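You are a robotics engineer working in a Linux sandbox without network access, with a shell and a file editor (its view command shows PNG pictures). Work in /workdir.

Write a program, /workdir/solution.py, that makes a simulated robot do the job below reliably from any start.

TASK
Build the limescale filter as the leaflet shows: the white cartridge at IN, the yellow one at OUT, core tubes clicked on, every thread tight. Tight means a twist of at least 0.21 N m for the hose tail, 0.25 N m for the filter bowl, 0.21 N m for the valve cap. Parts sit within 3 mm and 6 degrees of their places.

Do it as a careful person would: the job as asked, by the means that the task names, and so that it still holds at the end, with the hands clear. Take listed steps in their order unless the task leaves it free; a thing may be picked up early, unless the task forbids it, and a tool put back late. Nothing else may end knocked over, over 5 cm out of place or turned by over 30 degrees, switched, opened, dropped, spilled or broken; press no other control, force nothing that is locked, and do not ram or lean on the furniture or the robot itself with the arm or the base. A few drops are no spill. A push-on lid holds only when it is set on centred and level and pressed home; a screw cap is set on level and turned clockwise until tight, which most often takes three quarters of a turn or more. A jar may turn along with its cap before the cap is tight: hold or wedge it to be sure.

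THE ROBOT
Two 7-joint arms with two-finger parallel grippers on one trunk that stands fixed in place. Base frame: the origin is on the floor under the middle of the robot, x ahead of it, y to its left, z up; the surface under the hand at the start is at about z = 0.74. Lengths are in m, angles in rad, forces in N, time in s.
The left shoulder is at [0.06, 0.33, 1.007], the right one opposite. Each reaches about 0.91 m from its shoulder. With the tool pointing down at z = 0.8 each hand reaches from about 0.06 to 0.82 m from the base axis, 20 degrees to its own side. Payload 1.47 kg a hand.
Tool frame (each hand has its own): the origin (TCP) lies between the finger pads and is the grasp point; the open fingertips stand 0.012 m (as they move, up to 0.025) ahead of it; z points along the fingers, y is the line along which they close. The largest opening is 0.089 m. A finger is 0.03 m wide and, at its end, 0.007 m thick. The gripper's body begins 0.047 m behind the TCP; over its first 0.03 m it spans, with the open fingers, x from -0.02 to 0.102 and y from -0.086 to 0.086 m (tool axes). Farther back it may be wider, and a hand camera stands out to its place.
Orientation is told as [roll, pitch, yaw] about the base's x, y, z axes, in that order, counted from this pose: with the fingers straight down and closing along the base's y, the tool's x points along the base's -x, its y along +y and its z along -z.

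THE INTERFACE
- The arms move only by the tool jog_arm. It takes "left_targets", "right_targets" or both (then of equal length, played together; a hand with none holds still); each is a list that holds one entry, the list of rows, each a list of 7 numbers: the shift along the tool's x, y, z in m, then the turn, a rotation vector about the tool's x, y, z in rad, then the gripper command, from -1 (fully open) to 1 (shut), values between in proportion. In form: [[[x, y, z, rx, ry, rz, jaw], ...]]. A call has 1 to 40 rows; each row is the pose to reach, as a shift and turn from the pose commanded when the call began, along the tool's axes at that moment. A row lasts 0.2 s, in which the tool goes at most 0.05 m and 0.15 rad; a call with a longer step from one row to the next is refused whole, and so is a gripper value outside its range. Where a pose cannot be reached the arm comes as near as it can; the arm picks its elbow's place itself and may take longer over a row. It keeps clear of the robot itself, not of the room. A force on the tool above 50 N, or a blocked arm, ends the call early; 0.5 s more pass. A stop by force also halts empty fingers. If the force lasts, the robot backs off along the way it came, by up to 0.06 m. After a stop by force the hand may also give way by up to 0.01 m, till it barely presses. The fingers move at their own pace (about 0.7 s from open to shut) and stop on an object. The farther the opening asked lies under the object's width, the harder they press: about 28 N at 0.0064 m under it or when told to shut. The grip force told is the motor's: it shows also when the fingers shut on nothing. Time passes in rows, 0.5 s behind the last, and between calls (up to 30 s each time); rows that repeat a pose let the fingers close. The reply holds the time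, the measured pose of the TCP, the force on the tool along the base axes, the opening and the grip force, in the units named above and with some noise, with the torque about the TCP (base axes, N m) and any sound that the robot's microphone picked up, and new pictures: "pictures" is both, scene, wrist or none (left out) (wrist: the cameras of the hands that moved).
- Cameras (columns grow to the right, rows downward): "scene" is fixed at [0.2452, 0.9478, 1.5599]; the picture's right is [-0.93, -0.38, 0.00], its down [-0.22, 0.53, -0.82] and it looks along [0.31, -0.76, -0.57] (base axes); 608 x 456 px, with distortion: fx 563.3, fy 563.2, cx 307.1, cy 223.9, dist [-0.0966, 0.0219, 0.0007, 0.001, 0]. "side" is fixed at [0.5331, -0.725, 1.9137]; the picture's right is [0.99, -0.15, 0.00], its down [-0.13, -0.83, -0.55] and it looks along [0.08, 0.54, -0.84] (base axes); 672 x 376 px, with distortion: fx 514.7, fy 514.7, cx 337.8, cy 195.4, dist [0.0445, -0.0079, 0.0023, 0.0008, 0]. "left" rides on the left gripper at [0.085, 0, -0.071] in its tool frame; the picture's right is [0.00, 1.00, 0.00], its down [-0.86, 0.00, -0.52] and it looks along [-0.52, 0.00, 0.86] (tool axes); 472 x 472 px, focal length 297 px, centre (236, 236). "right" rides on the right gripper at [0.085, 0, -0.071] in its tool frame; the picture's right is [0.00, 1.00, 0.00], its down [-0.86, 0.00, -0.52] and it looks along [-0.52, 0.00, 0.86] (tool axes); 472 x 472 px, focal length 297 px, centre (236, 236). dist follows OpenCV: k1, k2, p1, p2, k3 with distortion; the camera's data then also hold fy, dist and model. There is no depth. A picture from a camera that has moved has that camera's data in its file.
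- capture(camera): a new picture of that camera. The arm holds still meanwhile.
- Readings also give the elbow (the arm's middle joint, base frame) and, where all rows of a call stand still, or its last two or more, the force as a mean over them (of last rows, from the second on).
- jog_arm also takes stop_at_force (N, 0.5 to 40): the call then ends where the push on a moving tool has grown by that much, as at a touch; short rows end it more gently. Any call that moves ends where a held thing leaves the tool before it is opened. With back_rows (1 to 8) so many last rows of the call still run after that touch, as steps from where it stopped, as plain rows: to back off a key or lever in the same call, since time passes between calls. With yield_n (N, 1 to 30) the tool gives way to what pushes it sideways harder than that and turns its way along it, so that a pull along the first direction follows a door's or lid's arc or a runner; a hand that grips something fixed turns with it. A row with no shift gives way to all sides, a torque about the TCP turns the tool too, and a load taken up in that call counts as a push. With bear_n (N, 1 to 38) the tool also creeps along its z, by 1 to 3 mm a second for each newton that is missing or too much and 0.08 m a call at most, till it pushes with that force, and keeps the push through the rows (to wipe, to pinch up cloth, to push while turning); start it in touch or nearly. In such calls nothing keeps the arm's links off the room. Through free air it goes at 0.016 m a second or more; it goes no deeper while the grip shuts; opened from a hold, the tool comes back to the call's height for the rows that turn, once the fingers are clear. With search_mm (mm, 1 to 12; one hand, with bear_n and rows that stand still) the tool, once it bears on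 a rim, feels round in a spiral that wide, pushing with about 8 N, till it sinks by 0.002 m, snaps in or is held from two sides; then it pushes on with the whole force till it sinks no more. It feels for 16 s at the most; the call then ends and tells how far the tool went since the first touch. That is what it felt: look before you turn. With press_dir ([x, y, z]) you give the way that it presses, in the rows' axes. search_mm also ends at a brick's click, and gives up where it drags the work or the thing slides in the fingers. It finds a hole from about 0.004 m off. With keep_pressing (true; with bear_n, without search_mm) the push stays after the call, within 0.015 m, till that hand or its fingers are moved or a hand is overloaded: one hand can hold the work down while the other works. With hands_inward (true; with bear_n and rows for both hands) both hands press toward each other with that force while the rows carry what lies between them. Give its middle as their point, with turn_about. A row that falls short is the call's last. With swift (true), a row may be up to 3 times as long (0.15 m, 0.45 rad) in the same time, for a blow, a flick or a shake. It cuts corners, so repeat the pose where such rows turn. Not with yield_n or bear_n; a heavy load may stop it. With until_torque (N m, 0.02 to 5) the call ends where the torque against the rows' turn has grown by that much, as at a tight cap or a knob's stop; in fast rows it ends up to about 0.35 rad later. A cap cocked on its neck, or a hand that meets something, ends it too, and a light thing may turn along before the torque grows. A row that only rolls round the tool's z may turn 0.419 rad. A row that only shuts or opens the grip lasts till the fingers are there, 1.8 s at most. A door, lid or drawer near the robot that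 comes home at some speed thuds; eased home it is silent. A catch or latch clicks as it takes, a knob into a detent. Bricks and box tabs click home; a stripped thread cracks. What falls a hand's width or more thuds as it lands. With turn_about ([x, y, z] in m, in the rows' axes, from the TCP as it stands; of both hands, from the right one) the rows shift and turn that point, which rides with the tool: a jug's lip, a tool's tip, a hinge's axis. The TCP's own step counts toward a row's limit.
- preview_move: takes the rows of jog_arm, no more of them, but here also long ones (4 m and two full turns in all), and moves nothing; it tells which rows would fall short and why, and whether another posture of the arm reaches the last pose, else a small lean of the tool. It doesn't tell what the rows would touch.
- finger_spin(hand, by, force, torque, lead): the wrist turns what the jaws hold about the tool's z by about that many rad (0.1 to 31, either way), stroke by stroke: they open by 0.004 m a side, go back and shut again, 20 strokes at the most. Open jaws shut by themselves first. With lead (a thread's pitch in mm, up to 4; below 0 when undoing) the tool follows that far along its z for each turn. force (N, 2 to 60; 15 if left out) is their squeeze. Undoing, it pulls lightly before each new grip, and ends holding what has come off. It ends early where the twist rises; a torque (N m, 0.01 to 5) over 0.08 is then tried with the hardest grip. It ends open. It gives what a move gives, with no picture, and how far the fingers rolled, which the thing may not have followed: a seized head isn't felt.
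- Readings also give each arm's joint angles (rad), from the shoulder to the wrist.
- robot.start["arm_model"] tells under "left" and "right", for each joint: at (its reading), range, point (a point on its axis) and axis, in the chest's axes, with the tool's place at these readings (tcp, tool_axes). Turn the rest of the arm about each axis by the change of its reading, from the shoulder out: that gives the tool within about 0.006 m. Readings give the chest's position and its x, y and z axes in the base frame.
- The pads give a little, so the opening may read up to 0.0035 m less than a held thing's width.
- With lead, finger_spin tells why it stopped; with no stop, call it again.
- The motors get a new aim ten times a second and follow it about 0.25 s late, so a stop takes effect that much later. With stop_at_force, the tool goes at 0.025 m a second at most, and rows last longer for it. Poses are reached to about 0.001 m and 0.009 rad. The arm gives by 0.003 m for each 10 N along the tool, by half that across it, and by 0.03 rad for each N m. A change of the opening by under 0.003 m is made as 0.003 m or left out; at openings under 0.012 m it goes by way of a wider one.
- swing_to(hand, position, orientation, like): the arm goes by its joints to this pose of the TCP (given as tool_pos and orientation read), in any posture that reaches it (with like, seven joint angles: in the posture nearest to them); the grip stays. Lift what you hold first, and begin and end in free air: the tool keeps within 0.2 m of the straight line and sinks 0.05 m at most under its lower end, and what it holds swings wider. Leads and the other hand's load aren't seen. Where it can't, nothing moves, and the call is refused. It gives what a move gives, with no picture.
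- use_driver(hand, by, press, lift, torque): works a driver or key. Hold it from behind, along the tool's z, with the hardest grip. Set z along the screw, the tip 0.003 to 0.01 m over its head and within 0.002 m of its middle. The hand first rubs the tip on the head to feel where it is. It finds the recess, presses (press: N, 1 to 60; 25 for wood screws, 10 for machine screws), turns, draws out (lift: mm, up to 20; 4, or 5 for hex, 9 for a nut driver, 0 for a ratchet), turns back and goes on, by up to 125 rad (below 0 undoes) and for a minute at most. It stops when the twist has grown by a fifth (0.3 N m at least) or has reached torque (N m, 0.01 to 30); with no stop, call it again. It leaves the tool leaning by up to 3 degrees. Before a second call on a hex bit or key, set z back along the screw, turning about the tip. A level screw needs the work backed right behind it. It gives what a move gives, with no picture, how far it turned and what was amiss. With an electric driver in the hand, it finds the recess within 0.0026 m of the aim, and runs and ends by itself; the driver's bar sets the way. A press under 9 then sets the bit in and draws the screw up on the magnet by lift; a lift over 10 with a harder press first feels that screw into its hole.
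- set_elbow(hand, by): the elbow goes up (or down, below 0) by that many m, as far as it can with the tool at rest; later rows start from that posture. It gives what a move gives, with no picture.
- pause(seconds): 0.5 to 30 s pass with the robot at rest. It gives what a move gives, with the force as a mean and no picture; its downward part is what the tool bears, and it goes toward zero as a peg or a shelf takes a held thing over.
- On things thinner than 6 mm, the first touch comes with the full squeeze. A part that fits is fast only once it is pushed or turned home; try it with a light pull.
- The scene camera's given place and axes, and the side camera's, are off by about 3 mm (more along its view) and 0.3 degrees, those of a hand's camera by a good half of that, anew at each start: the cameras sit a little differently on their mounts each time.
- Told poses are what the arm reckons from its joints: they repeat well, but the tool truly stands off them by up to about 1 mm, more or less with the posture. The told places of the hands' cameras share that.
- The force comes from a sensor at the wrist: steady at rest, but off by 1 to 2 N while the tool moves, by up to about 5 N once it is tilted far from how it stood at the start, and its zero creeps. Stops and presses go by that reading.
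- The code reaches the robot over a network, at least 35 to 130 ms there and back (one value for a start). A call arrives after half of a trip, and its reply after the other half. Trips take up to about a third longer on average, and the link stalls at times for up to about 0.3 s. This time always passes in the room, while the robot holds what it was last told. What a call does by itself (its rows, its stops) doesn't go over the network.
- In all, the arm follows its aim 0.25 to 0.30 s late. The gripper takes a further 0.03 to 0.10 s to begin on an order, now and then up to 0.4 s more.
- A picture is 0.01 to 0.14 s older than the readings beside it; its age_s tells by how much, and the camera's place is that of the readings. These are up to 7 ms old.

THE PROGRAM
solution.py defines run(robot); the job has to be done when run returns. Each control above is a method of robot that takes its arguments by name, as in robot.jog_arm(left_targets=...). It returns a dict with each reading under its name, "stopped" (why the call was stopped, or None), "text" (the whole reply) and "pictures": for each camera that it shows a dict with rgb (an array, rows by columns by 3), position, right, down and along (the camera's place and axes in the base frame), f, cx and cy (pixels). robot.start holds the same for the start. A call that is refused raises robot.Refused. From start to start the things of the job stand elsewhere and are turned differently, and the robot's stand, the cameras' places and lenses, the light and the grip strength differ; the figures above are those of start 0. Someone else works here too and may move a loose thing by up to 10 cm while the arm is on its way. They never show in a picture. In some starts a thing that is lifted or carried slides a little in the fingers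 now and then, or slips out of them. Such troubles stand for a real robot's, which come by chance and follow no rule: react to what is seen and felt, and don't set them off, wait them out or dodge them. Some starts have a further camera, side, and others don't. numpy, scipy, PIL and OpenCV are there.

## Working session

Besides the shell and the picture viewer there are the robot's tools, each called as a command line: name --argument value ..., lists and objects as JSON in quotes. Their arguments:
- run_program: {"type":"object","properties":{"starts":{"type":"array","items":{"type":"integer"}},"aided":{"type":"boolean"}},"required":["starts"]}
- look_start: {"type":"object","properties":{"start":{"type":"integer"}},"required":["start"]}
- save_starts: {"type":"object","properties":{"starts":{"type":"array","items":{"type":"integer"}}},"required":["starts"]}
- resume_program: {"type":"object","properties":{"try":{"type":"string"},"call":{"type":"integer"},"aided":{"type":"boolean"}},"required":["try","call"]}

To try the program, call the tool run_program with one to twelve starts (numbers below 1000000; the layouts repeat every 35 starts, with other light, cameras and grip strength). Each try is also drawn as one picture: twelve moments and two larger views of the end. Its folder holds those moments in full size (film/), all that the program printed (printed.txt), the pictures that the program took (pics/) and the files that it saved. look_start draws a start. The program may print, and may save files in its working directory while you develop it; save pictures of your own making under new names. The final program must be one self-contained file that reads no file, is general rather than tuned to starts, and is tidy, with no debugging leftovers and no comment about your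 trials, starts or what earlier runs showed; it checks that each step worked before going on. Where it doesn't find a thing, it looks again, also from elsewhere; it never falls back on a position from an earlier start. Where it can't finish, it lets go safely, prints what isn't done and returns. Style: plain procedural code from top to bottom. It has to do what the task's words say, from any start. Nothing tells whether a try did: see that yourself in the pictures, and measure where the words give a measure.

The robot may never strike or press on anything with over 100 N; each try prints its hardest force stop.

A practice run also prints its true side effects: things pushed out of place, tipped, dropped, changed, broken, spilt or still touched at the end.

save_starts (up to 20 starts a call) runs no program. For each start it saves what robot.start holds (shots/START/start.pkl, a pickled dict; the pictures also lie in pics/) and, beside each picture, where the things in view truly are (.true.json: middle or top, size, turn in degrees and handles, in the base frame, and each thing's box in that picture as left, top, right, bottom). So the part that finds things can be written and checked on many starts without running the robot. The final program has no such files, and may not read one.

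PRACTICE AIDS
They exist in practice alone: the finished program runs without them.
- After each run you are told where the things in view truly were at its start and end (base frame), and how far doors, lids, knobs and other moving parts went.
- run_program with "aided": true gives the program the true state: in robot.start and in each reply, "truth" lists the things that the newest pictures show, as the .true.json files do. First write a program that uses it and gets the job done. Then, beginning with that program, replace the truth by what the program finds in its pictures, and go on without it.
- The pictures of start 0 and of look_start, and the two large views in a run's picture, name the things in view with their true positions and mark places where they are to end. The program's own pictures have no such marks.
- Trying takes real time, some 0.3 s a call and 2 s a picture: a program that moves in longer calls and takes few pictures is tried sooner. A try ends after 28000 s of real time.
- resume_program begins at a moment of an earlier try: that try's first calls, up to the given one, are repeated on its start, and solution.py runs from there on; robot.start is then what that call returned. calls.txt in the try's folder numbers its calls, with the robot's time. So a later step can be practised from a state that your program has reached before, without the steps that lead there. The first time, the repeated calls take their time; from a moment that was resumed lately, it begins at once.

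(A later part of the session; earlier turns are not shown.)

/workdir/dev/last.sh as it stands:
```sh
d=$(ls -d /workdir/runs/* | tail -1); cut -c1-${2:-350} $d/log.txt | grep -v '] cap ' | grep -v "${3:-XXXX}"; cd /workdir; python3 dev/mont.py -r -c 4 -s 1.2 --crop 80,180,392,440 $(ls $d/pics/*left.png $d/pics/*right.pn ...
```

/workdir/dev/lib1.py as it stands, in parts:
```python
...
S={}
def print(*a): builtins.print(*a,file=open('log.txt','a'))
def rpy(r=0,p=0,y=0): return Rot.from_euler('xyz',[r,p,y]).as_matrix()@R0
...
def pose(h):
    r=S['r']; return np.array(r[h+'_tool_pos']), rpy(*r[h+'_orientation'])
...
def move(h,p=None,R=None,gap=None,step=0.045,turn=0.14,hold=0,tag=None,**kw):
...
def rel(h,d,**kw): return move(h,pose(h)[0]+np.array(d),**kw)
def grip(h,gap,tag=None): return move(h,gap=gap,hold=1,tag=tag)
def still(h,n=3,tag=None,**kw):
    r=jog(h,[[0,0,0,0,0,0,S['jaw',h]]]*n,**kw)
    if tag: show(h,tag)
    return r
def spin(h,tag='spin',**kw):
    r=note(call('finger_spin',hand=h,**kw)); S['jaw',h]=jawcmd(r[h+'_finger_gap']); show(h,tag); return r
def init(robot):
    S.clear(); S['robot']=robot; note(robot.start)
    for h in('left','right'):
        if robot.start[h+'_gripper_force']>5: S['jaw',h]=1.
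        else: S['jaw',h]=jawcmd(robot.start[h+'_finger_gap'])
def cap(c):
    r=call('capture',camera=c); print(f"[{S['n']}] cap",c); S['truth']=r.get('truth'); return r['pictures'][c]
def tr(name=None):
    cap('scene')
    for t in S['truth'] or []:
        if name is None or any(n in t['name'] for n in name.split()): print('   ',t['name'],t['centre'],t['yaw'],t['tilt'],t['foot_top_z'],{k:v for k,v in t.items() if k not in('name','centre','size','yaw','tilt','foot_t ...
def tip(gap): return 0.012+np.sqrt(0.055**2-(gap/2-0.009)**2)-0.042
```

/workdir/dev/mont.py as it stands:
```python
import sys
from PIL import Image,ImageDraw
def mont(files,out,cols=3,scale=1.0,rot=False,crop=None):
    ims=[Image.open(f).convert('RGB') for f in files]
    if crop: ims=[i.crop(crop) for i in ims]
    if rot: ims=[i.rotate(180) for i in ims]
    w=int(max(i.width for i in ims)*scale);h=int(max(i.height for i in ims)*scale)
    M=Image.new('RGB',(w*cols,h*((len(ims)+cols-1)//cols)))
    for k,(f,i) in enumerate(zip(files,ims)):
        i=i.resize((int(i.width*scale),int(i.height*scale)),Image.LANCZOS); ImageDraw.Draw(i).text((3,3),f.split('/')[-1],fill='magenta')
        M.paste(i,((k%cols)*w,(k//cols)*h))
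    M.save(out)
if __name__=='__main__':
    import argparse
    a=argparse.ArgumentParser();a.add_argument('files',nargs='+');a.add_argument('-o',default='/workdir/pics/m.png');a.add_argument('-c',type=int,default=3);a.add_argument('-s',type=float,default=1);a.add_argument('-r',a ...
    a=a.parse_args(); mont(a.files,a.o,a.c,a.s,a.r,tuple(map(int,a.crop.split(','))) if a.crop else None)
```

```bash
sh /workdir/dev/last.sh 8 230 '\[0.[0-9]*, -0.[23]'
```

```text
[3] down t 257.4 l [0.6507, 0.0347, 0.8084] [0.0, 0.0, 1.567] F [-0.2, 0.5, 1.1] T [-0.02, 0.01, 0.01] gap 0.0472 0.1 j7 -0.97 stopped in row 13 (left hand): the force on the tool changed by as much as was asked; the commanded pos
    filter head [0.647, -0.017, 0.772] -89.0 0 [0.747, 0.797] 
    bowl gasket [0.65, 0.034, 0.783] -90.0 0 [0.781, 0.785] 
    bowl gasket [0.65, 0.034, 0.783] -90.0 0 [0.781, 0.785] 
[10] at tube t 264.1 l [0.5558, 0.1976, 0.8275] [0.007, 0.0, 1.204] F [-0.1, -0.1, 0.8] T [0.02, -0.01, 0.0] gap 0.0352 0.1 j7 -1.545 
[11] grip t 265.6 l [0.5558, 0.1974, 0.8272] [0.007, 0.0, 1.204] F [-0.3, -0.2, 0.6] T [0.03, -0.03, 0.0] gap 0.014 27.8 j7 -1.545 
[12] lift t 266.8 l [0.554, 0.1972, 0.9201] [0.004, 0.0, 1.202] F [-0.2, 0.0, 0.0] T [-0.01, -0.02, 0.0] gap 0.014 27.7 j7 -1.606 
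[15] over t 271.7 l [0.6504, 0.0356, 0.8735] [-0.002, 0.0, 1.203] F [0.0, -0.1, 0.4] T [0.02, -0.01, 0.01] gap 0.014 28.2 j7 -1.326 
[17] down t 274.2 l [0.6503, 0.0357, 0.8626] [-0.002, 0.0, 1.203] F [0.0, -0.4, 0.9] T [0.05, 0.02, 0.0] gap 0.014 27.9 j7 -1.323 stopped in row 9 (left hand): the force on the tool changed by as much as was asked; the commanded p
    core tube [0.65, 0.035, 0.82] -90.0 0 [0.782, 0.857] 
[19] push 6 t 276.0 l [0.6504, 0.0356, 0.8626] [-0.002, 0.0, 1.203] F [-0.1, -0.3, 1.2] T [0.04, 0.04, 0.0] gap 0.014 27.6 j7 -1.325 stopped in row 5 (left hand): the force on the tool changed by as much as was asked; the commande
    core tube [0.65, 0.035, 0.82] -90.0 0 [0.782, 0.857] 
[21] push 12 t 278.1 l [0.651, 0.0353, 0.8624] [-0.002, 0.0, 1.203] F [-0.1, -0.4, 0.9] T [0.07, -0.01, 0.0] gap 0.014 28.2 j7 -1.325 stopped in row 7 (left hand): the force on the tool changed by as much as was asked; the command
    core tube [0.651, 0.035, 0.82] -90.0 0 [0.782, 0.857] 
[23] push 20 t 280.4 l [0.6512, 0.0349, 0.8619] [-0.005, -0.002, 1.204] F [-3.8, 2.3, 16.0] T [0.23, 0.27, 0.0] gap 0.014 27.7 j7 -1.321 
    core tube [0.65, 0.035, 0.818] -90.0 0 [0.781, 0.856] 
[25] push 30 t 282.6 l [0.6512, 0.0352, 0.8605] [-0.01, 0.0, 1.204] F [-9.7, 6.1, 30.4] T [0.24, 0.44, -0.02] gap 0.014 28.1 j7 -1.321 
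    core tube [0.651, 0.035, 0.819] -89.0 1 [0.781, 0.856] 
[27] pull t 284.5 l [0.6512, 0.0352, 0.8604] [-0.01, 0.0, 1.204] F [-6.8, 4.2, 24.4] T [0.2, 0.28, -0.02] gap 0.014 27.5 j7 -1.321 
    core tube [0.651, 0.035, 0.819] -89.0 1 [0.781, 0.856] 
    filter head [0.648, -0.017, 0.772] -89.0 0 [0.747, 0.797] 
    core tube [0.651, 0.035, 0.819] -88.0 0 [0.781, 0.856] 
[34] at yellow t 293.4 l [0.6303, 0.1918, 0.8149] [-0.002, 0.0, 1.201] F [-0.1, 0.0, 0.3] T [0.02, -0.02, 0.01] gap 0.0549 0.1 j7 -1.538 
[35] grip t 294.8 l [0.63, 0.1923, 0.8155] [-0.004, 0.0, 1.201] F [-0.5, -0.1, 0.6] T [0.05, 0.01, 0.0] gap 0.0345 27.7 j7 -1.538 
[36] lift t 296.1 l [0.6301, 0.1921, 0.939] [0.0, 0.0, 1.199] F [0.0, 0.1, -0.7] T [-0.01, 0.03, 0.0] gap 0.0345 28.7 j7 -1.588 
[39] over t 299.4 l [0.6501, 0.035, 0.9281] [-0.002, -0.002, 1.199] F [0.1, -0.8, -0.8] T [0.12, 0.03, 0.0] gap 0.0345 27.7 j7 -1.344 
[41] down t 304.6 l [0.6503, 0.0347, 0.8495] [-0.002, -0.002, 1.199] F [-0.2, -0.2, 1.0] T [0.04, 0.01, 0.01] gap 0.0345 27.8 j7 -1.321 stopped in row 22 (left hand): the force on the tool changed by as much as was asked; the comm
    crystal cartridge [0.65, 0.034, 0.813] -90.0 0 [0.781, 0.845] 
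    core tube [0.651, 0.035, 0.819] -88.0 0 [0.781, 0.856] 
[44] open t 306.1 l [0.6503, 0.0348, 0.8495] [-0.002, -0.002, 1.199] F [0.1, 0.0, 0.4] T [0.0, 0.02, 0.01] gap 0.0549 0.0 j7 -1.321 
    filter head [0.648, -0.017, 0.772] -89.0 0 [0.747, 0.797] 
    crystal cartridge [0.65, 0.034, 0.813] -90.0 0 [0.781, 0.845] 
    core tube [0.651, 0.035, 0.819] -88.0 0 [0.781, 0.856] 
[49] at ring t 313.3 l [0.5587, 0.2535, 0.7739] [0.0, -0.002, 2.002] F [-0.2, 0.0, 0.3] T [0.01, -0.04, 0.0] gap 0.0595 0.0 j7 -0.876 
[51] lift t 316.0 l [0.5573, 0.2544, 0.9] [0.0, -0.002, 2.004] F [-0.2, -0.4, 0.3] T [0.08, -0.02, 0.01] gap 0.0396 27.6 j7 -0.942 
[54] over t 319.8 l [0.6499, 0.0357, 0.8853] [-0.003, 0.0, 1.199] F [-0.1, 0.0, 0.3] T [0.0, -0.01, 0.0] gap 0.0387 25.5 j7 -1.332 
[56] down t 322.1 l [0.6503, 0.0353, 0.8716] [-0.002, 0.0, 1.199] F [-0.1, -0.4, 1.0] T [0.06, -0.03, 0.0] gap 0.0387 26.0 j7 -1.328 stopped in row 7 (left hand): the force on the tool changed by as much as was asked; the commande
    centring ring [0.65, 0.035, 0.851] 116.0 0 [0.845, 0.857] 
    core tube [0.651, 0.035, 0.819] -88.0 0 [0.781, 0.856] 
    filter head [0.648, -0.017, 0.772] -89.0 0 [0.747, 0.797] 
    centring ring [0.65, 0.035, 0.851] 115.0 0 [0.845, 0.857] 
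    core tube [0.651, 0.035, 0.819] -88.0 0 [0.781, 0.856] ls: cannot access '/workdir/runs/015_start2/pics/*right.png': No such file or directory
```

View /workdir/pics/m.png

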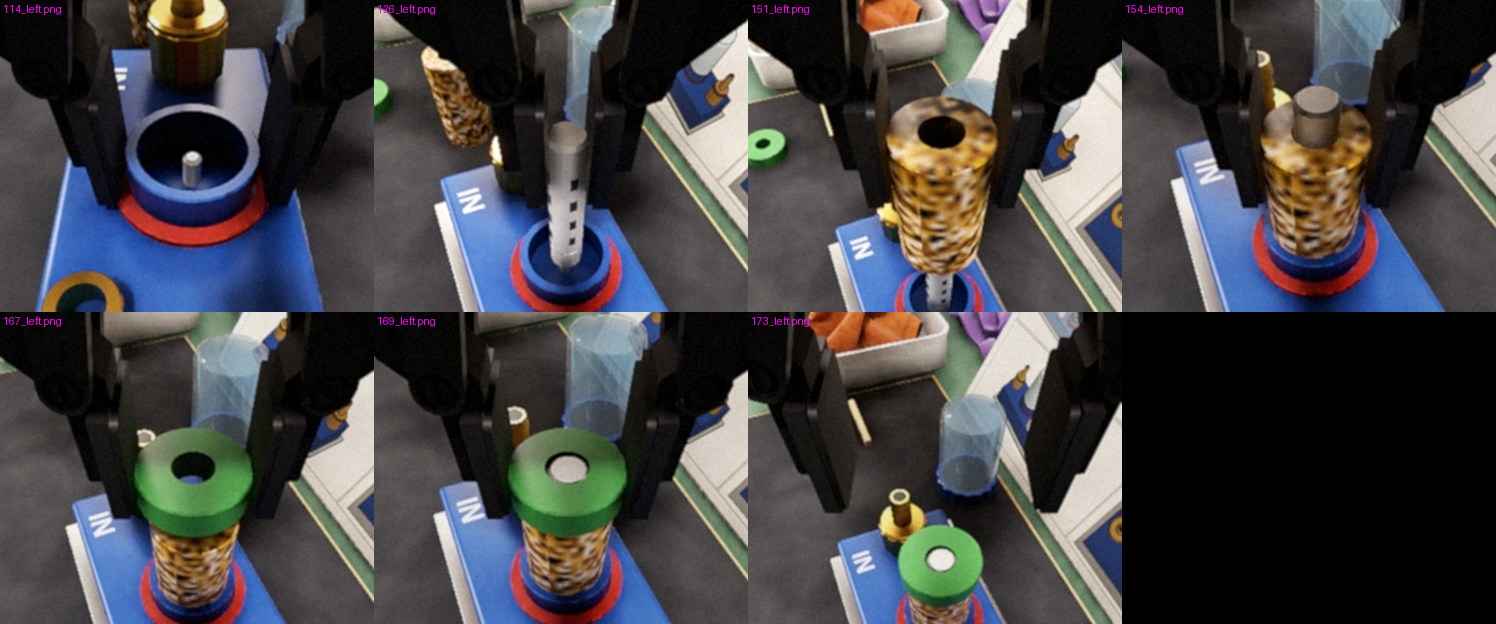

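```bash
cd /workdir; grep -h 'heard' runs/015_start2/log.txt | cut -c1-420; grep -E '^\[(21|23|25)\]' runs/015_start2/log.txt | cut -c150-; tail -1 runs/015_start2/calls.txt
cat > dev/e1.py <<'E'
from lib1 import *
def pick(h,xy,z,gap,yaw,safe=0.9,tag=''):
    move(h,[*xy,safe],rpy(0,0,yaw),gap); move(h,[*xy,z+0.03]); move(h,[*xy,z],step=0.015,tag='at '+tag); cap(h)
    grip(h,0,'grip'); move(h,[*xy,safe],tag='lift'); still(h,4,'weigh')
def over(h,xy,z,yaw,safe=0.9):
    move(h,[*xy,safe],rpy(0,0,yaw)); move(h,[*xy,z+0.01]); move(h,[*xy,z],tag='over'); cap(h)
def run(robot):
    init(robot); h='left'; neck=(0.6505,0.035)
    pick(h,(0.73,0.165),0.826-0.028+tip(0.052),0.075,1.2,safe=0.935,tag='bowl')
    over(h,neck,0.857+0.003+0.051+tip(0.052),1.2,safe=0.94)
    rel(h,[0,0,-0.09],step=0.004,stop_at_force=4,tag='down'); cap(h); tr('bowl head')
    for k in range(8):
        r=spin(h,by=4,force=15,torque=0.33,lead=2); tr('bowl head')
        if r['stopped']: break
    cap(h); grip(h,0.075); rel(h,[0,0,0.06]); cap(h)
    move(h,[0.4,0.4,1.0],rpy(0,0,0.8))
    h='right'; port=(0.6215,-0.0175)
    pick(h,(0.427,-0.025),0.764-0.01+tip(0.012),0.03,0,tag='valve')
    over(h,port,0.792+0.003+0.014+tip(0.012),-0.9)
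    rel(h,[0,0,-0.02],step=0.002,stop_at_force=3,tag='down'); cap(h); tr('valve')
    grip(h,0.025); rel(h,[0,0,0.07]); cap(h); tr('valve')
E
```

```text
7 (left hand): the force on the tool changed by as much as was asked; the commanded pose now lies on the row's line, as far along as the tool got


149 324.9 s capture
```

resume_program --try "runs/015_start2" --call 149 --aided true

```text
start 2: the program ran to its end; ended at 474 s after 47 calls; force stops 0; side effects: none; picture: runs/016_start2/film.png
truly, at the start (base frame, m): filter head middle [0.651, -0.018, 0.772], turned -90.0 degrees; mesh strainer middle [0.519, 0.079, 0.758], turned 77.0 degrees; bowl gasket middle [0.64, 0.282, 0.757], turned -90.0 degrees; string cartridge middle [0.633, -0.25, 0.779], turned 141.0 degrees; centring ring middle [0.558, 0.254, 0.753], turned 170.0 degrees; mesh strainer middle [0.407, 0.017, 0.751], turned 126.0 degrees; bowl gasket middle [0.64, -0.318, 0.757], turned -90.0 degrees; crystal cartridge middle [0.63, 0.192, 0.779], turned -90.0 degrees; centring ring middle [0.502, -0.306, 0.753], turned 153.0 degrees; bypass valve middle [0.427, -0.025, 0.752], turned -127.0 degrees; hose tail middle [0.54, 0.122, 0.771], turned -90.0 degrees; core tube middle [0.555, 0.197, 0.784], turned -90.0 degrees; filter bowl middle [0.715, 0.217, 0.786], turned -90.0 degrees; hose tail middle [0.491, -0.24, 0.763], turned -145.0 degrees; core tube middle [0.555, -0.233, 0.784], turned -90.0 degrees; filter bowl middle [0.778, -0.284, 0.771], turned 45.0 degrees
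truly, at the end (base frame, m): filter head middle [0.64, -0.016, 0.772], turned -97.0 degrees; bowl gasket middle [0.65, 0.034, 0.783], turned -98.0 degrees; string cartridge middle [0.633, -0.25, 0.779], turned 141.0 degrees; centring ring middle [0.558, 0.254, 0.753], turned 170.0 degrees; mesh strainer middle [0.407, 0.017, 0.751], turned 126.0 degrees; bowl gasket middle [0.64, -0.318, 0.757], turned -90.0 degrees; crystal cartridge middle [0.626, 0.192, 0.779], turned -90.0 degrees; centring ring middle [0.502, -0.306, 0.753], turned 153.0 degrees; bypass valve middle [0.621, -0.018, 0.805], turned -180.0 degrees; hose tail middle [0.658, 0.1, 0.806], turned 6.0 degrees; core tube middle [0.65, 0.035, 0.819], turned -96.0 degrees; filter bowl middle [0.65, 0.035, 0.824], turned -108.0 degrees; hose tail middle [0.495, -0.245, 0.763], turned -57.0 degrees; core tube middle [0.555, -0.233, 0.784], turned -90.0 degrees; filter bowl middle [0.781, -0.286, 0.771], turned 7.0 degrees; valve cap middle [0.544, -0.088, 0.76], turned 95.0 degrees
```

```bash
sh /workdir/dev/last.sh 12 290 '\[0.[0-9]*, -0.[23]\|gasket'
```

```text
[3] at bowl t 329.4 l [0.7302, 0.1647, 0.8196] [-0.003, 0.0, 1.199] F [0.0, 0.0, 0.2] T [0.0, 0.0, 0.0] gap 0.0751 0.0 j7 -1.569 
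[5] grip t 331.0 l [0.7303, 0.1645, 0.8201] [-0.005, 0.0, 1.199] F [0.0, -0.4, 0.4] T [0.08, 0.01, -0.01] gap 0.052 27.7 j7 -1.569 
[6] lift t 333.0 l [0.7302, 0.1651, 0.9332] [-0.005, 0.0, 1.199] F [-0.2, 0.0, 0.2] T [0.01, -0.05, 0.0] gap 0.052 27.7 j7 -1.602 
[7] weigh t 335.2 l [0.7299, 0.1647, 0.9346] [-0.005, 0.0, 1.199] F [-0.2, -0.2, -0.1] T [0.05, -0.05, 0.01] gap 0.052 28.0 j7 -1.602 
[10] over t 338.6 l [0.6502, 0.0349, 0.9345] [0.002, -0.002, 1.199] F [-0.2, -0.2, -0.3] T [0.05, -0.02, -0.01] gap 0.052 27.7 j7 -1.351 
    filter head [0.648, -0.017, 0.772] -89.0 0 [0.747, 0.797] 
    filter bowl [0.651, 0.035, 0.833] -91.0 0 [0.794, 0.873] 
[15] spin t 361.2 l [0.6505, 0.0349, 0.8654] [0.002, -0.002, 0.358] F [-0.2, -0.1, 0.2] T [0.02, -0.01, 0.0] gap 0.0647 0.2 j7 -2.122 fingers rolled: 3.997 | strokes: 3
    filter head [0.648, -0.017, 0.772] -89.0 0 [0.747, 0.797] 
    filter bowl [0.651, 0.035, 0.832] 39.0 0 [0.792, 0.871] 
[17] spin t 387.0 l [0.6509, 0.0351, 0.8641] [0.007, -0.012, 2.65] F [-0.2, 0.0, 0.4] T [0.01, -0.03, 0.0] gap 0.0647 0.1 j7 0.003 fingers rolled: 3.997 | strokes: 3
    filter head [0.648, -0.017, 0.772] -89.0 0 [0.747, 0.797] 
    filter bowl [0.651, 0.035, 0.83] 170.0 0 [0.79, 0.869] 
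[19] spin t 405.5 l [0.651, 0.0352, 0.863] [0.021, -0.002, 1.808] F [-0.4, 0.0, 0.6] T [0.02, -0.06, -0.01] gap 0.0647 0.0 j7 -0.784 fingers rolled: 3.997 | strokes: 3
    filter head [0.648, -0.017, 0.772] -89.0 0 [0.747, 0.797] 
    filter bowl [0.65, 0.035, 0.828] -59.0 0 [0.788, 0.867] 
[21] spin t 424.4 l [0.65, 0.0351, 0.8619] [0.033, 0.012, 0.969] F [-0.5, -0.3, 0.3] T [0.06, -0.08, -0.01] gap 0.0647 0.1 j7 -1.567 fingers rolled: 3.997 | strokes: 3
    filter head [0.647, -0.017, 0.772] -89.0 0 [0.747, 0.797] 
    filter bowl [0.65, 0.035, 0.826] 70.0 0 [0.786, 0.865] 
[23] spin t 448.5 l [0.6505, 0.0339, 0.8612] [0.005, -0.03, 2.142] F [-0.2, -0.3, 0.3] T [0.06, -0.02, -0.01] gap 0.0647 0.1 j7 -0.459 fingers rolled: 2.775 | strokes: 3 | stopped: the twist at the wrist rose to the torque asked for
    filter head [0.64, -0.016, 0.772] -97.0 0 [0.747, 0.797] 
    filter bowl [0.65, 0.035, 0.824] -108.0 0 [0.785, 0.864] 
[32] at valve t 460.9 r [0.4269, -0.024, 0.7786] [-0.003, 0.002, 0.0] F [0.6, -0.1, 0.3] T [-0.01, 0.06, -0.01] gap 0.0296 0.1 j7 -2.831 
[34] grip t 462.5 r [0.427, -0.0244, 0.7787] [-0.003, 0.002, 0.0] F [0.6, 0.3, 0.6] T [-0.07, 0.06, -0.01] gap 0.0116 27.5 j7 -2.831 
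[35] lift t 463.7 r [0.4273, -0.0252, 0.9005] [-0.002, 0.002, 0.0] F [0.9, 0.3, 0.5] T [-0.05, 0.11, -0.03] gap 0.0116 27.5 j7 -2.609 
[36] weigh t 465.2 r [0.4275, -0.0259, 0.9004] [-0.003, 0.002, -0.002] F [0.5, 0.2, 0.3] T [-0.04, 0.04, -0.02] gap 0.0116 28.1 j7 -2.609 
[39] over t 469.6 r [0.6213, -0.0172, 0.8348] [0.0, 0.0, -0.897] F [0.4, -0.1, 0.4] T [-0.01, 0.03, -0.02] gap 0.0116 28.3 j7 -2.108 
[41] down t 470.8 r [0.6218, -0.0181, 0.8336] [0.002, 0.002, -0.897] F [-0.7, -1.1, 0.9] T [0.03, -0.07, -0.03] gap 0.0116 27.9 j7 -2.11 stopped in row 3 (right hand): the force on the tool changed by as much as was asked; the commanded pose now lies on the row's line, as far along as the 
    bypass valve [0.621, -0.018, 0.807] -179.0 0 [0.795, 0.819] 
    valve cap [0.544, -0.088, 0.76] 95.0 0 [0.747, 0.773] 
    bypass valve [0.621, -0.018, 0.805] -180.0 0 [0.793, 0.817] 
    valve cap [0.544, -0.088, 0.76] 95.0 0 [0.747, 0.773] 
```

View /workdir/pics/m.png

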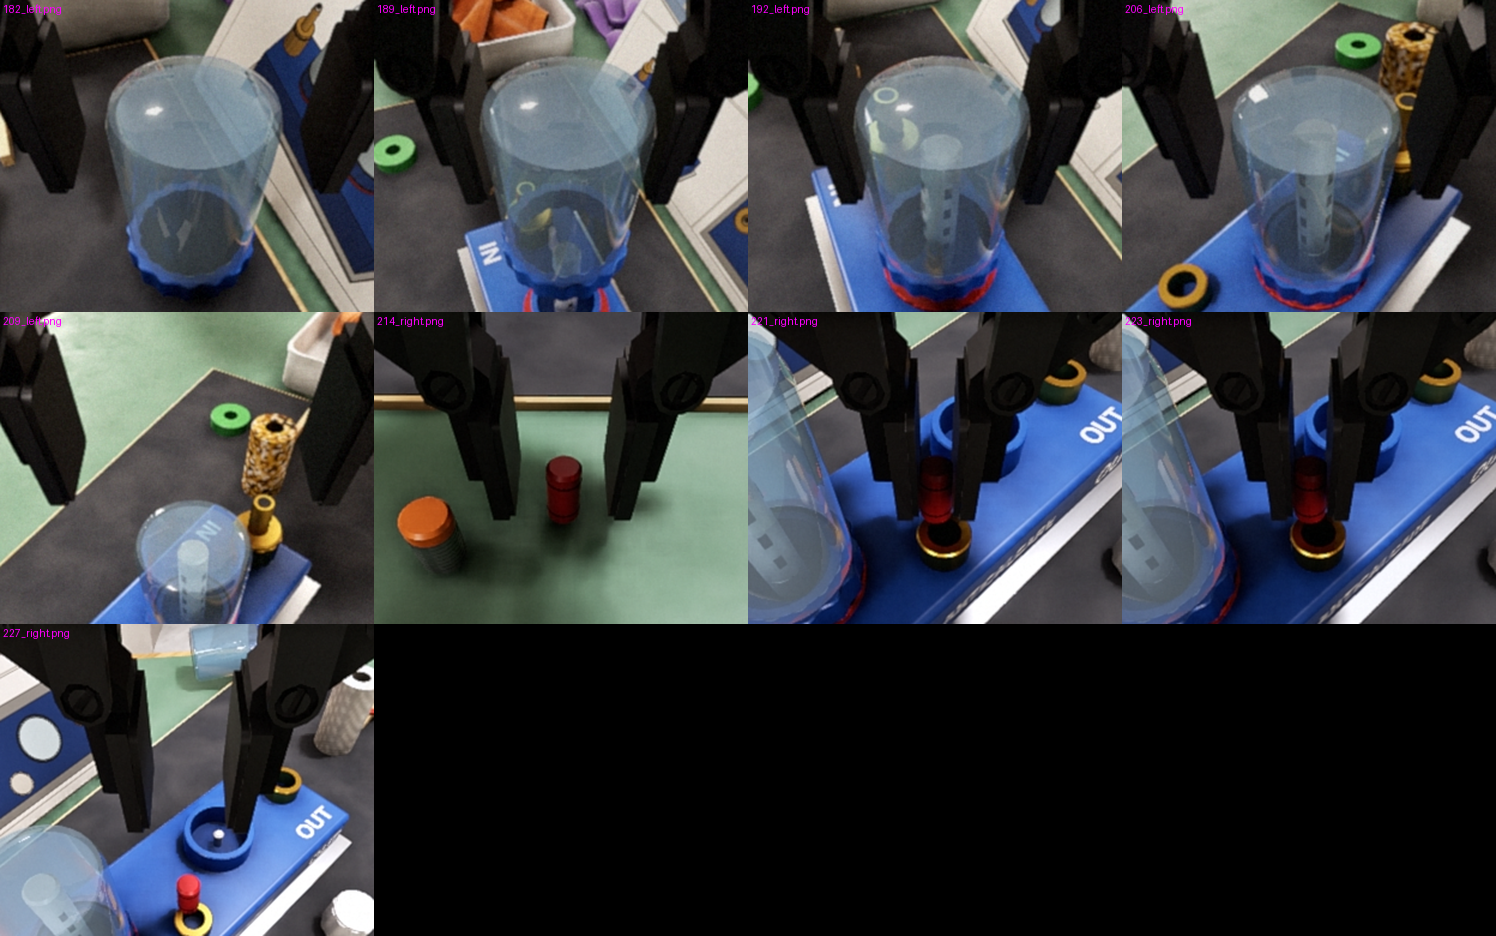

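```bash
cd /workdir
cat > dev/e1.py <<'E'
from lib1 import *
import os
def where(h,name,near):
    move(h,[near[0],near[1],0.93],tag=None); cap(h)
    c=[t for t in S['truth'] if name in t['name']]
    t=min(c,key=lambda t:np.hypot(t['centre'][0]-near[0],t['centre'][1]-near[1])); print('   at',t['name'],t['centre']); return t['centre'][:2]
def pick(h,name,near,z,gap,yaw,safe=0.93):
    move(h,[near[0],near[1],safe],rpy(0,0,yaw),gap); xy=where(h,name,near)
    move(h,[*xy,safe]); move(h,[*xy,z+0.03]); move(h,[*xy,z],step=0.015,tag='at '+name); cap(h)
    grip(h,0,'grip'); move(h,[*xy,safe]); cap(h)
def probe(h,xy,z,yaw,depth,name,offs=(2.5,2,1.5,1,0.5)):
    move(h,[*xy,0.93],rpy(0,0,yaw)); move(h,[*xy,z+0.01]); move(h,[*xy,z]); cap(h)
    R=pose(h)[1]; d=S['dir'][0]*R[:,0]+S['dir'][1]*R[:,1]
    for o in offs:
        p=np.array([*xy,z])+d*o/1000
        move(h,p); move(h,p); e=(pose(h)[0]-[*xy,z])@R*1000
        rel(h,[0,0,-depth],step=0.002,stop_at_force=3); 
        dz=(z-pose(h)[0][2])*1000; print('PROBE',name,o,e.round(1),'sank %.1f'%dz,((pose(h)[0]-[*xy,z])@R*1000).round(1))
        if dz>9: break
        rel(h,[0,0,dz/1000])
    tr(name+' head')
def run(robot):
    init(robot); k=int(os.getcwd().split('start')[-1])//35; S['dir']=[(1,0),(0,1),(-1,0),(0,-1)][k%4]
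    move('right',[0.35,-0.45,1.0],rpy(0,0,-0.8)); h='left'
    o=np.array([0.655,-0.018]); port=o+[0,0.1176]; neck=o+[0,0.0519]; vp=o+[-0.0298,0]
    pick(h,'valve',(0.427,-0.025),0.764-0.009+tip(0.012),0.03,0.)
    probe(h,vp,0.792+0.003+0.015+tip(0.012),0.6,0.02,'valve'); grip(h,0.025); rel(h,[0,0,0.09])
    pick(h,'strainer',(0.519,0.079),0.770-0.008+tip(0.016),0.035,0.6)
    probe(h,port,0.792+0.003+0.015+tip(0.016),0.6,0.02,'strainer'); grip(h,0.03); rel(h,[0,0,0.09])
    pick(h,'tube',(0.555,0.197),0.822-0.02+tip(0.014),0.035,0.9)
    probe(h,neck,0.791+0.003+0.055+tip(0.014),0.9,0.02,'tube')
    rel(h,[0,0,0.004],step=0.001,stop_at_force=1.5,tag='pull'); rel(h,[0,0,-0.006],step=0.002,stop_at_force=3,tag='down')
    for f in (8,14,20):
        still(h,8,'bear %d'%f,bear_n=f); tr('tube head')
    still(h,2,'rest')
    rel(h,[0,0,0.006],step=0.001,stop_at_force=1.5,tag='pull'); tr('tube head')
    rel(h,[0,0,0.015],step=0.002,tag='pull hard',hold=3); tr('tube head')
    rel(h,[0,0,-0.025],step=0.002,stop_at_force=6,tag='down'); tr('tube head')
E
```

```text
(no output)
```

run_program --starts '[2,37,72,107]' --aided true

```text
start 2: the program ran to its end; ended at 108 s after 107 calls; force stops 0; side effects: scale core0 is still touched; picture: runs/017_start2/film.png
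truly, at the start (base frame, m): filter head middle [0.651, -0.018, 0.772], turned -90.0 degrees; mesh strainer middle [0.519, 0.079, 0.758], turned 77.0 degrees; bowl gasket middle [0.64, 0.282, 0.757], turned -90.0 degrees; string cartridge middle [0.633, -0.25, 0.779], turned 141.0 degrees; centring ring middle [0.558, 0.254, 0.753], turned 170.0 degrees; mesh strainer middle [0.407, 0.017, 0.751], turned 126.0 degrees; bowl gasket middle [0.64, -0.318, 0.757], turned -90.0 degrees; crystal cartridge middle [0.63, 0.192, 0.779], turned -90.0 degrees; centring ring middle [0.502, -0.306, 0.753], turned 153.0 degrees; bypass valve middle [0.427, -0.025, 0.752], turned -127.0 degrees; hose tail middle [0.54, 0.122, 0.771], turned -90.0 degrees; core tube middle [0.555, 0.197, 0.784], turned -90.0 degrees; filter bowl middle [0.715, 0.217, 0.786], turned -90.0 degrees; hose tail middle [0.491, -0.24, 0.763], turned -145.0 degrees; core tube middle [0.555, -0.233, 0.784], turned -90.0 degrees; filter bowl middle [0.778, -0.284, 0.771], turned 45.0 degrees
truly, at the end (base frame, m): filter head middle [0.652, -0.015, 0.772], turned -90.0 degrees; mesh strainer middle [0.656, 0.102, 0.792], turned 82.0 degrees; bowl gasket middle [0.64, 0.282, 0.757], turned -90.0 degrees; string cartridge middle [0.633, -0.25, 0.779], turned 141.0 degrees; centring ring middle [0.558, 0.254, 0.753], turned 170.0 degrees; mesh strainer middle [0.407, 0.017, 0.751], turned 126.0 degrees; bowl gasket middle [0.64, -0.318, 0.757], turned -90.0 degrees; crystal cartridge middle [0.63, 0.192, 0.779], turned -90.0 degrees; centring ring middle [0.502, -0.306, 0.753], turned 153.0 degrees; bypass valve middle [0.626, -0.016, 0.793], turned -93.0 degrees; hose tail middle [0.586, 0.165,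 0.771], turned -83.0 degrees; core tube middle [0.657, 0.036, 0.819], turned -91.0 degrees; filter bowl middle [0.715, 0.217, 0.786], turned -90.0 degrees; hose tail middle [0.494, -0.244, 0.762], turned -57.0 degrees; core tube middle [0.555, -0.233, 0.784], turned -90.0 degrees; filter bowl middle [0.78, -0.286, 0.771], turned 10.0 degrees

start 37: the program ran to its end; ended at 91 s after 86 calls; force stops 0; side effects: scale core0 is still touched; picture: runs/017_start37/film.png
truly, at the start (base frame, m): filter head middle [0.651, -0.018, 0.772], turned -90.0 degrees; mesh strainer middle [0.519, 0.079, 0.758], turned 77.0 degrees; bowl gasket middle [0.64, 0.282, 0.757], turned -90.0 degrees; string cartridge middle [0.633, -0.25, 0.779], turned 141.0 degrees; centring ring middle [0.558, 0.254, 0.753], turned 170.0 degrees; mesh strainer middle [0.407, 0.017, 0.751], turned 126.0 degrees; bowl gasket middle [0.64, -0.318, 0.757], turned -90.0 degrees; crystal cartridge middle [0.63, 0.192, 0.779], turned -90.0 degrees; centring ring middle [0.502, -0.306, 0.753], turned 153.0 degrees; bypass valve middle [0.427, -0.024, 0.752], turned -127.0 degrees; hose tail middle [0.54, 0.122, 0.771], turned -90.0 degrees; core tube middle [0.555, 0.197, 0.784], turned -90.0 degrees; filter bowl middle [0.715, 0.217, 0.786], turned -90.0 degrees; hose tail middle [0.491, -0.24, 0.763], turned -145.0 degrees; core tube middle [0.555, -0.233, 0.784], turned -90.0 degrees; filter bowl middle [0.778, -0.284, 0.771], turned 45.0 degrees
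truly, at the end (base frame, m): filter head middle [0.65, -0.018, 0.772], turned -90.0 degrees; mesh strainer middle [0.654, 0.101, 0.792], turned 77.0 degrees; bowl gasket middle [0.64, 0.282, 0.757], turned -90.0 degrees; string cartridge middle [0.633, -0.25, 0.779], turned 141.0 degrees; centring ring middle [0.558, 0.254, 0.753], turned 170.0 degrees; mesh strainer middle [0.407, 0.017, 0.751], turned 126.0 degrees; bowl gasket middle [0.64, -0.318, 0.757], turned -90.0 degrees; crystal cartridge middle [0.63, 0.192, 0.779], turned -90.0 degrees; centring ring middle [0.502, -0.306, 0.753], turned 153.0 degrees; bypass valve middle [0.624, -0.017, 0.793], turned -92.0 degrees; hose tail middle [0.54, 0.122, 0.771], turned -90.0 degrees; core tube middle [0.654, 0.035, 0.819], turned -90.0 degrees; filter bowl middle [0.715, 0.217, 0.786], turned -90.0 degrees; hose tail middle [0.495, -0.245, 0.763], turned -57.0 degrees; core tube middle [0.555, -0.233, 0.784], turned -90.0 degrees; filter bowl middle [0.777, -0.282, 0.771], turned 72.0 degrees

start 72: the program ran to its end; ended at 120 s after 123 calls; force stops 0; side effects: scale core0 is still touched; picture: runs/017_start72/film.png
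truly, at the start (base frame, m): filter head middle [0.651, -0.018, 0.772], turned -90.0 degrees; mesh strainer middle [0.519, 0.079, 0.758], turned 77.0 degrees; bowl gasket middle [0.64, 0.282, 0.757], turned -90.0 degrees; string cartridge middle [0.633, -0.25, 0.779], turned 141.0 degrees; centring ring middle [0.558, 0.254, 0.753], turned 170.0 degrees; mesh strainer middle [0.407, 0.017, 0.751], turned 126.0 degrees; bowl gasket middle [0.64, -0.318, 0.757], turned -90.0 degrees; crystal cartridge middle [0.63, 0.192, 0.779], turned -90.0 degrees; centring ring middle [0.502, -0.306, 0.753], turned 153.0 degrees; bypass valve middle [0.427, -0.025, 0.752], turned -127.0 degrees; hose tail middle [0.54, 0.122, 0.771], turned -90.0 degrees; core tube middle [0.555, 0.197, 0.784], turned -90.0 degrees; filter bowl middle [0.715, 0.217, 0.786], turned -90.0 degrees; hose tail middle [0.491, -0.24, 0.763], turned -145.0 degrees; core tube middle [0.555, -0.233, 0.784], turned -90.0 degrees; filter bowl middle [0.778, -0.284, 0.771], turned 45.0 degrees
truly, at the end (base frame, m): filter head middle [0.652, -0.018, 0.772], turned -90.0 degrees; mesh strainer middle [0.657, 0.101, 0.792], turned 76.0 degrees; bowl gasket middle [0.64, 0.282, 0.757], turned -90.0 degrees; string cartridge middle [0.633, -0.25, 0.779], turned 141.0 degrees; centring ring middle [0.558, 0.254, 0.753], turned 170.0 degrees; mesh strainer middle [0.407, 0.017, 0.751], turned 126.0 degrees; bowl gasket middle [0.64, -0.318, 0.757], turned -90.0 degrees; crystal cartridge middle [0.63, 0.192, 0.779], turned -90.0 degrees; centring ring middle [0.502, -0.306, 0.753], turned 153.0 degrees; bypass valve middle [0.627, -0.017, 0.793], turned -93.0 degrees; hose tail middle [0.54, 0.122, 0.771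], turned -90.0 degrees; core tube middle [0.657, 0.034, 0.819], turned -91.0 degrees; filter bowl middle [0.715, 0.217, 0.786], turned -90.0 degrees; hose tail middle [0.495, -0.245, 0.763], turned -57.0 degrees; core tube middle [0.555, -0.233, 0.784], turned -90.0 degrees; filter bowl middle [0.78, -0.286, 0.771], turned 10.0 degrees

start 107: the program ran to its end; ended at 131 s after 123 calls; force stops 0; side effects: scale core0 is still touched; picture: runs/017_start107/film.png
truly, at the start (base frame, m): filter head middle [0.651, -0.018, 0.772], turned -90.0 degrees; mesh strainer middle [0.519, 0.079, 0.758], turned 77.0 degrees; bowl gasket middle [0.64, 0.282, 0.757], turned -90.0 degrees; string cartridge middle [0.633, -0.25, 0.779], turned 141.0 degrees; centring ring middle [0.558, 0.254, 0.753], turned 170.0 degrees; mesh strainer middle [0.407, 0.017, 0.751], turned 126.0 degrees; bowl gasket middle [0.64, -0.318, 0.757], turned -90.0 degrees; crystal cartridge middle [0.63, 0.192, 0.779], turned -90.0 degrees; centring ring middle [0.502, -0.306, 0.753], turned 153.0 degrees; bypass valve middle [0.427, -0.025, 0.752], turned -127.0 degrees; hose tail middle [0.54, 0.122, 0.771], turned -90.0 degrees; core tube middle [0.555, 0.197, 0.784], turned -90.0 degrees; filter bowl middle [0.715, 0.217, 0.786], turned -90.0 degrees; hose tail middle [0.491, -0.24, 0.763], turned -145.0 degrees; core tube middle [0.555, -0.233, 0.784], turned -90.0 degrees; filter bowl middle [0.778, -0.284, 0.771], turned 45.0 degrees
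truly, at the end (base frame, m): filter head middle [0.652, -0.018, 0.772], turned -90.0 degrees; mesh strainer middle [0.657, 0.1, 0.792], turned 78.0 degrees; bowl gasket middle [0.64, 0.282, 0.757], turned -90.0 degrees; string cartridge middle [0.633, -0.25, 0.779], turned 141.0 degrees; centring ring middle [0.558, 0.254, 0.753], turned 170.0 degrees; mesh strainer middle [0.407, 0.017, 0.751], turned 126.0 degrees; bowl gasket middle [0.64, -0.318, 0.757], turned -90.0 degrees; crystal cartridge middle [0.63, 0.192, 0.779], turned -90.0 degrees; centring ring middle [0.502, -0.306, 0.753], turned 153.0 degrees; bypass valve middle [0.626, -0.018, 0.793], turned -104.0 degrees; hose tail middle [0.596, 0.158, 0.771], turned -88.0 degrees; core tube middle [0.656, 0.034, 0.819], turned -90.0 degrees; filter bowl middle [0.715, 0.217, 0.786], turned -90.0 degrees; hose tail middle [0.489, -0.236, 0.763], turned 123.0 degrees; core tube middle [0.555, -0.233, 0.784], turned -90.0 degrees; filter bowl middle [0.78, -0.286, 0.771], turned 9.0 degrees
```

```bash
cd /workdir; for d in runs/017_*; do echo == $d; grep -E 'PROBE|heard|^   at|\] grip' $d/log.txt | cut -c1-200 | sed 's/ t .*gap/ gap/'; done; tail -32 runs/017_start2/log.txt | grep -v '] cap \|-0.233' | cut -c1-260
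```

```text
== runs/017_start107
   at bypass valve [0.427, -0.025, 0.752]
[9] grip gap 0.0116 22.3 j7 -2.32 
PROBE valve 2.5 [-0.5 -1.6  0.2] sank 2.6 [-0.6 -2.3  2.6]
PROBE valve 2 [-0.4 -1.9 -0.1] sank 2.7 [-0.4 -2.2  2.7]
PROBE valve 1.5 [-0.5 -1.2  0.2] sank 3.1 [-0.  -1.4  3.1]
PROBE valve 1 [ 0. -0.  0.] sank 4.3 [ 0.1 -0.2  4.3]
PROBE valve 0.5 [-0.7  0.4 -0.5] sank 4.3 [0.2 0.1 4.3]
   at mesh strainer [0.519, 0.079, 0.758]
[46] grip gap 0.016 22.9 j7 -2.058 
PROBE strainer 2.5 [ 0.8 -1.7 -0.1] sank 2.3 [ 0.2 -2.1  2.3]
PROBE strainer 2 [-0.8 -2.2  0.2] sank 2.0 [-0.8 -2.5  2. ]
PROBE strainer 1.5 [ 0.4 -1.1  0.1] sank 2.7 [-0.1 -1.1  2.7]
PROBE strainer 1 [ 0.5 -0.9  0.6] sank 3.7 [-0.1 -0.1  3.7]
PROBE strainer 0.5 [-0.5 -0.6 -0.7] sank 13.9 [-0.8 -0.2 13.9]
   at core tube [0.555, 0.197, 0.784]
[82] grip gap 0.014 23.2 j7 -2.005 
PROBE tube 2.5 [-0.7 -2.4 -0.1] sank 1.1 [-0.7 -2.5  1.1]
PROBE tube 2 [-0.8 -1.7  0.1] sank 1.7 [-0.6 -1.6  1.7]
PROBE tube 1.5 [ 0.4 -1.3  0.5] sank 2.0 [-0.4 -1.5  2. ]
PROBE tube 1 [-0.1 -1.9 -0.2] sank 2.5 [-0.3 -1.5  2.5]
PROBE tube 0.5 [-0.3 -0.5  0.1] sank 11.9 [ 0.2 -0.5 11.9]
[115] bear 20 gap 0.0144 22.1 j7 -1.789 heard: snap
== runs/017_start2
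   at bypass valve [0.427, -0.025, 0.752]
[9] grip gap 0.0116 27.7 j7 -2.3 
PROBE valve 2.5 [ 1.6 -0.1 -0.2] sank 15.0 [ 1.4 -0.6 15. ]
   at mesh strainer [0.519, 0.079, 0.758]
[29] grip gap 0.016 28.3 j7 -2.047 
PROBE strainer 2.5 [2.7 0.3 0.5] sank 2.0 [2.5 0.  2. ]
PROBE strainer 2 [3.  0.2 0.4] sank 2.6 [ 2.4 -0.4  2.6]
PROBE strainer 1.5 [ 1.4 -0.1  0.3] sank 3.1 [ 0.7 -0.6  3.1]
PROBE strainer 1 [ 1.7  0.  -0. ] sank 4.3 [0.8 0.3 4.3]
PROBE strainer 0.5 [ 1.  -0.7  0.9] sank 3.6 [ 0.4 -0.2  3.6]
   at core tube [0.555, 0.197, 0.784]
[66] grip gap 0.014 27.9 j7 -1.995 
PROBE tube 2.5 [ 1.9  0.4 -0. ] sank 1.0 [ 2.1 -0.3  1. ]
PROBE tube 2 [ 2.8  0.6 -0.2] sank 0.9 [2.5 0.4 0.9]
PROBE tube 1.5 [ 1.9 -0.5 -0. ] sank 2.1 [0.4 0.1 2.1]
PROBE tube 1 [ 0.7  0.1 -0. ] sank 2.4 [0.6 0.3 2.4]
PROBE tube 0.5 [ 0.2 -0.1 -0.6] sank 11.9 [ 0.2 -0.5 11.9]
[99] bear 20 gap 0.014 27.7 j7 -1.775 heard: snap
== runs/017_start37
   at bypass valve [0.427, -0.024, 0.752]
[9] grip gap 0.0115 28.5 j7 -2.21 
PROBE valve 2.5 [0.7 2.5 0. ] sank 2.6 [-0.1  1.5  2.6]
PROBE valve 2 [-0.8  2.4 -0.2] sank 12.8 [-0.5  1.5 12.8]
   at mesh strainer [0.519, 0.079, 0.758]
[33] grip gap 0.0159 27.9 j7 -1.93 
PROBE strainer 2.5 [-0.3  2.1  0.2] sank 15.0 [ 0.2  1.8 15. ]
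   at core tube [0.555, 0.197, 0.784]
[53] grip gap 0.0141 27.4 j7 -1.925 
PROBE tube 2.5 [-1.1  2.9 -0.4] sank 0.8 [-0.7  2.6  0.8]
PROBE tube 2 [-0.8  2.4  1. ] sank 1.0 [-0.6  2.3  1. ]
PROBE tube 1.5 [-0.   1.4 -0.3] sank 11.5 [ 0.2  1.2 11.5]
[78] bear 20 gap 0.0141 27.8 j7 -1.688 heard: snap
== runs/017_start72
   at bypass valve [0.427, -0.025, 0.752]
[9] grip gap 0.0117 22.0 j7 -2.442 
PROBE valve 2.5 [-2.9  0.1 -0.4] sank 2.9 [-3.   0.2  2.9]
PROBE valve 2 [-2.1  0.4  0.2] sank 2.9 [-2.1 -0.1  2.9]
PROBE valve 1.5 [-1.9  0.1 -0.3] sank 2.8 [-2.2 -0.2  2.8]
PROBE valve 1 [-1.2 -0.1  0. ] sank 3.5 [-0.7 -0.1  3.5]
PROBE valve 0.5 [ 0.3 -0.2  0.3] sank 14.7 [ 0.   0.1 14.7]
   at mesh strainer [0.519, 0.079, 0.758]
[45] grip gap 0.016 21.6 j7 -2.162 
PROBE strainer 2.5 [-2.2 -0.5  0.3] sank 3.0 [-2.7 -0.5  3. ]
PROBE strainer 2 [-2.1  0.5  0.1] sank 3.0 [-2.   0.1  3. ]
PROBE strainer 1.5 [-1.9  0.3 -0.1] sank 3.0 [-1.9  0.1  3. ]
PROBE strainer 1 [-1.2 -0.4 -0. ] sank 3.1 [-1.  -0.7  3.1]
PROBE strainer 0.5 [-0.9  0.3  0.1] sank 14.8 [-0.2 -0.  14.8]
   at core tube [0.555, 0.197, 0.784]
[81] grip gap 0.014 22.0 j7 -2.107 
PROBE tube 2.5 [-2.5  0.2  0.2] sank 0.6 [-2.5 -0.9  0.6]
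PROBE tube 2 [-2.   0.5  0.2] sank 0.6 [-2.   0.2  0.6]
PROBE tube 1.5 [-0.7 -0.4 -0.6] sank 1.4 [-0.8 -0.5  1.4]
PROBE tube 1 [-0.7  0.4 -0.1] sank 1.8 [-0.7  0.6  1.8]
PROBE tube 0.5 [-0.5 -0.3 -0. ] sank 2.0 [-0.3 -0.2  2. ]
[115] bear 20 gap 0.0144 21.4 j7 -1.873 heard: snap
[94] down t 92.5 l [0.6553, 0.0333, 0.8622] [0.0, 0.0, 0.902] F [-0.6, 0.4, 2.6] T [0.01, 0.03, 0.0] gap 0.014 27.7 j7 -1.777 
[95] bear 8 t 94.7 l [0.6553, 0.0333, 0.862] [-0.004, -0.002, 0.902] F [-1.2, 0.9, 7.1] T [0.03, 0.07, 0.0] gap 0.014 27.5 j7 -1.777 
    filter head [0.651, -0.018, 0.772] -90.0 0 [0.747, 0.797] 
    core tube [0.655, 0.033, 0.82] -90.0 0 [0.782, 0.857] 
[97] bear 14 t 97.1 l [0.6559, 0.0331, 0.8616] [-0.004, -0.002, 0.902] F [-3.8, 2.1, 14.2] T [0.15, 0.24, -0.01] gap 0.014 27.6 j7 -1.777 
    filter head [0.651, -0.018, 0.772] -90.0 0 [0.747, 0.797] 
    core tube [0.656, 0.033, 0.819] -90.0 1 [0.782, 0.857] 
[99] bear 20 t 99.5 l [0.6563, 0.033, 0.8607] [-0.004, -0.002, 0.902] F [-7.1, 4.0, 19.8] T [0.18, 0.34, 0.01] gap 0.014 27.7 j7 -1.775 heard: snap
    filter head [0.651, -0.018, 0.772] -90.0 0 [0.747, 0.797] 
    core tube [0.656, 0.033, 0.819] -91.0 1 [0.781, 0.856] 
[101] rest t 100.6 l [0.6564, 0.0329, 0.8607] [-0.004, -0.002, 0.902] F [-7.1, 3.8, 19.7] T [0.2, 0.3, 0.01] gap 0.014 27.3 j7 -1.775 
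[102] pull t 101.9 l [0.6559, 0.0335, 0.8606] [-0.002, 0.0, 0.902] F [-0.3, 0.6, 0.1] T [-0.1, -0.11, 0.01] gap 0.014 27.6 j7 -1.775 stopped in row 3 (left hand): the force on the tool changed by as much as was asked; the commanded pose now lies on the row's l
    filter head [0.651, -0.018, 0.772] -90.0 0 [0.747, 0.797] 
    core tube [0.655, 0.033, 0.819] -91.0 0 [0.781, 0.856] 
[104] pull hard t 104.9 l [0.6547, 0.0339, 0.8713] [0.005, -0.004, 0.9] F [-0.3, -0.8, -11.2] T [0.21, 0.06, 0.0] gap 0.014 27.3 j7 -1.773 
    filter head [0.651, -0.015, 0.78] -90.0 3 [0.747, 0.813] 
    core tube [0.655, 0.035, 0.829] -91.0 3 [0.791, 0.867] 
[106] down t 107.9 l [0.6568, 0.0364, 0.861] [-0.002, 0.001, 0.902] F [-2.4, 2.2, -4.7] T [0.0, 0.07, 0.02] gap 0.014 28.2 j7 -1.778 stopped in row 11 (left hand): the force on the tool changed by as much as was asked; the commanded pose now lies on the row's 
    filter head [0.652, -0.015, 0.772] -90.0 0 [0.747, 0.797] 
    core tube [0.657, 0.036, 0.819] -91.0 0 [0.781, 0.856] 
```

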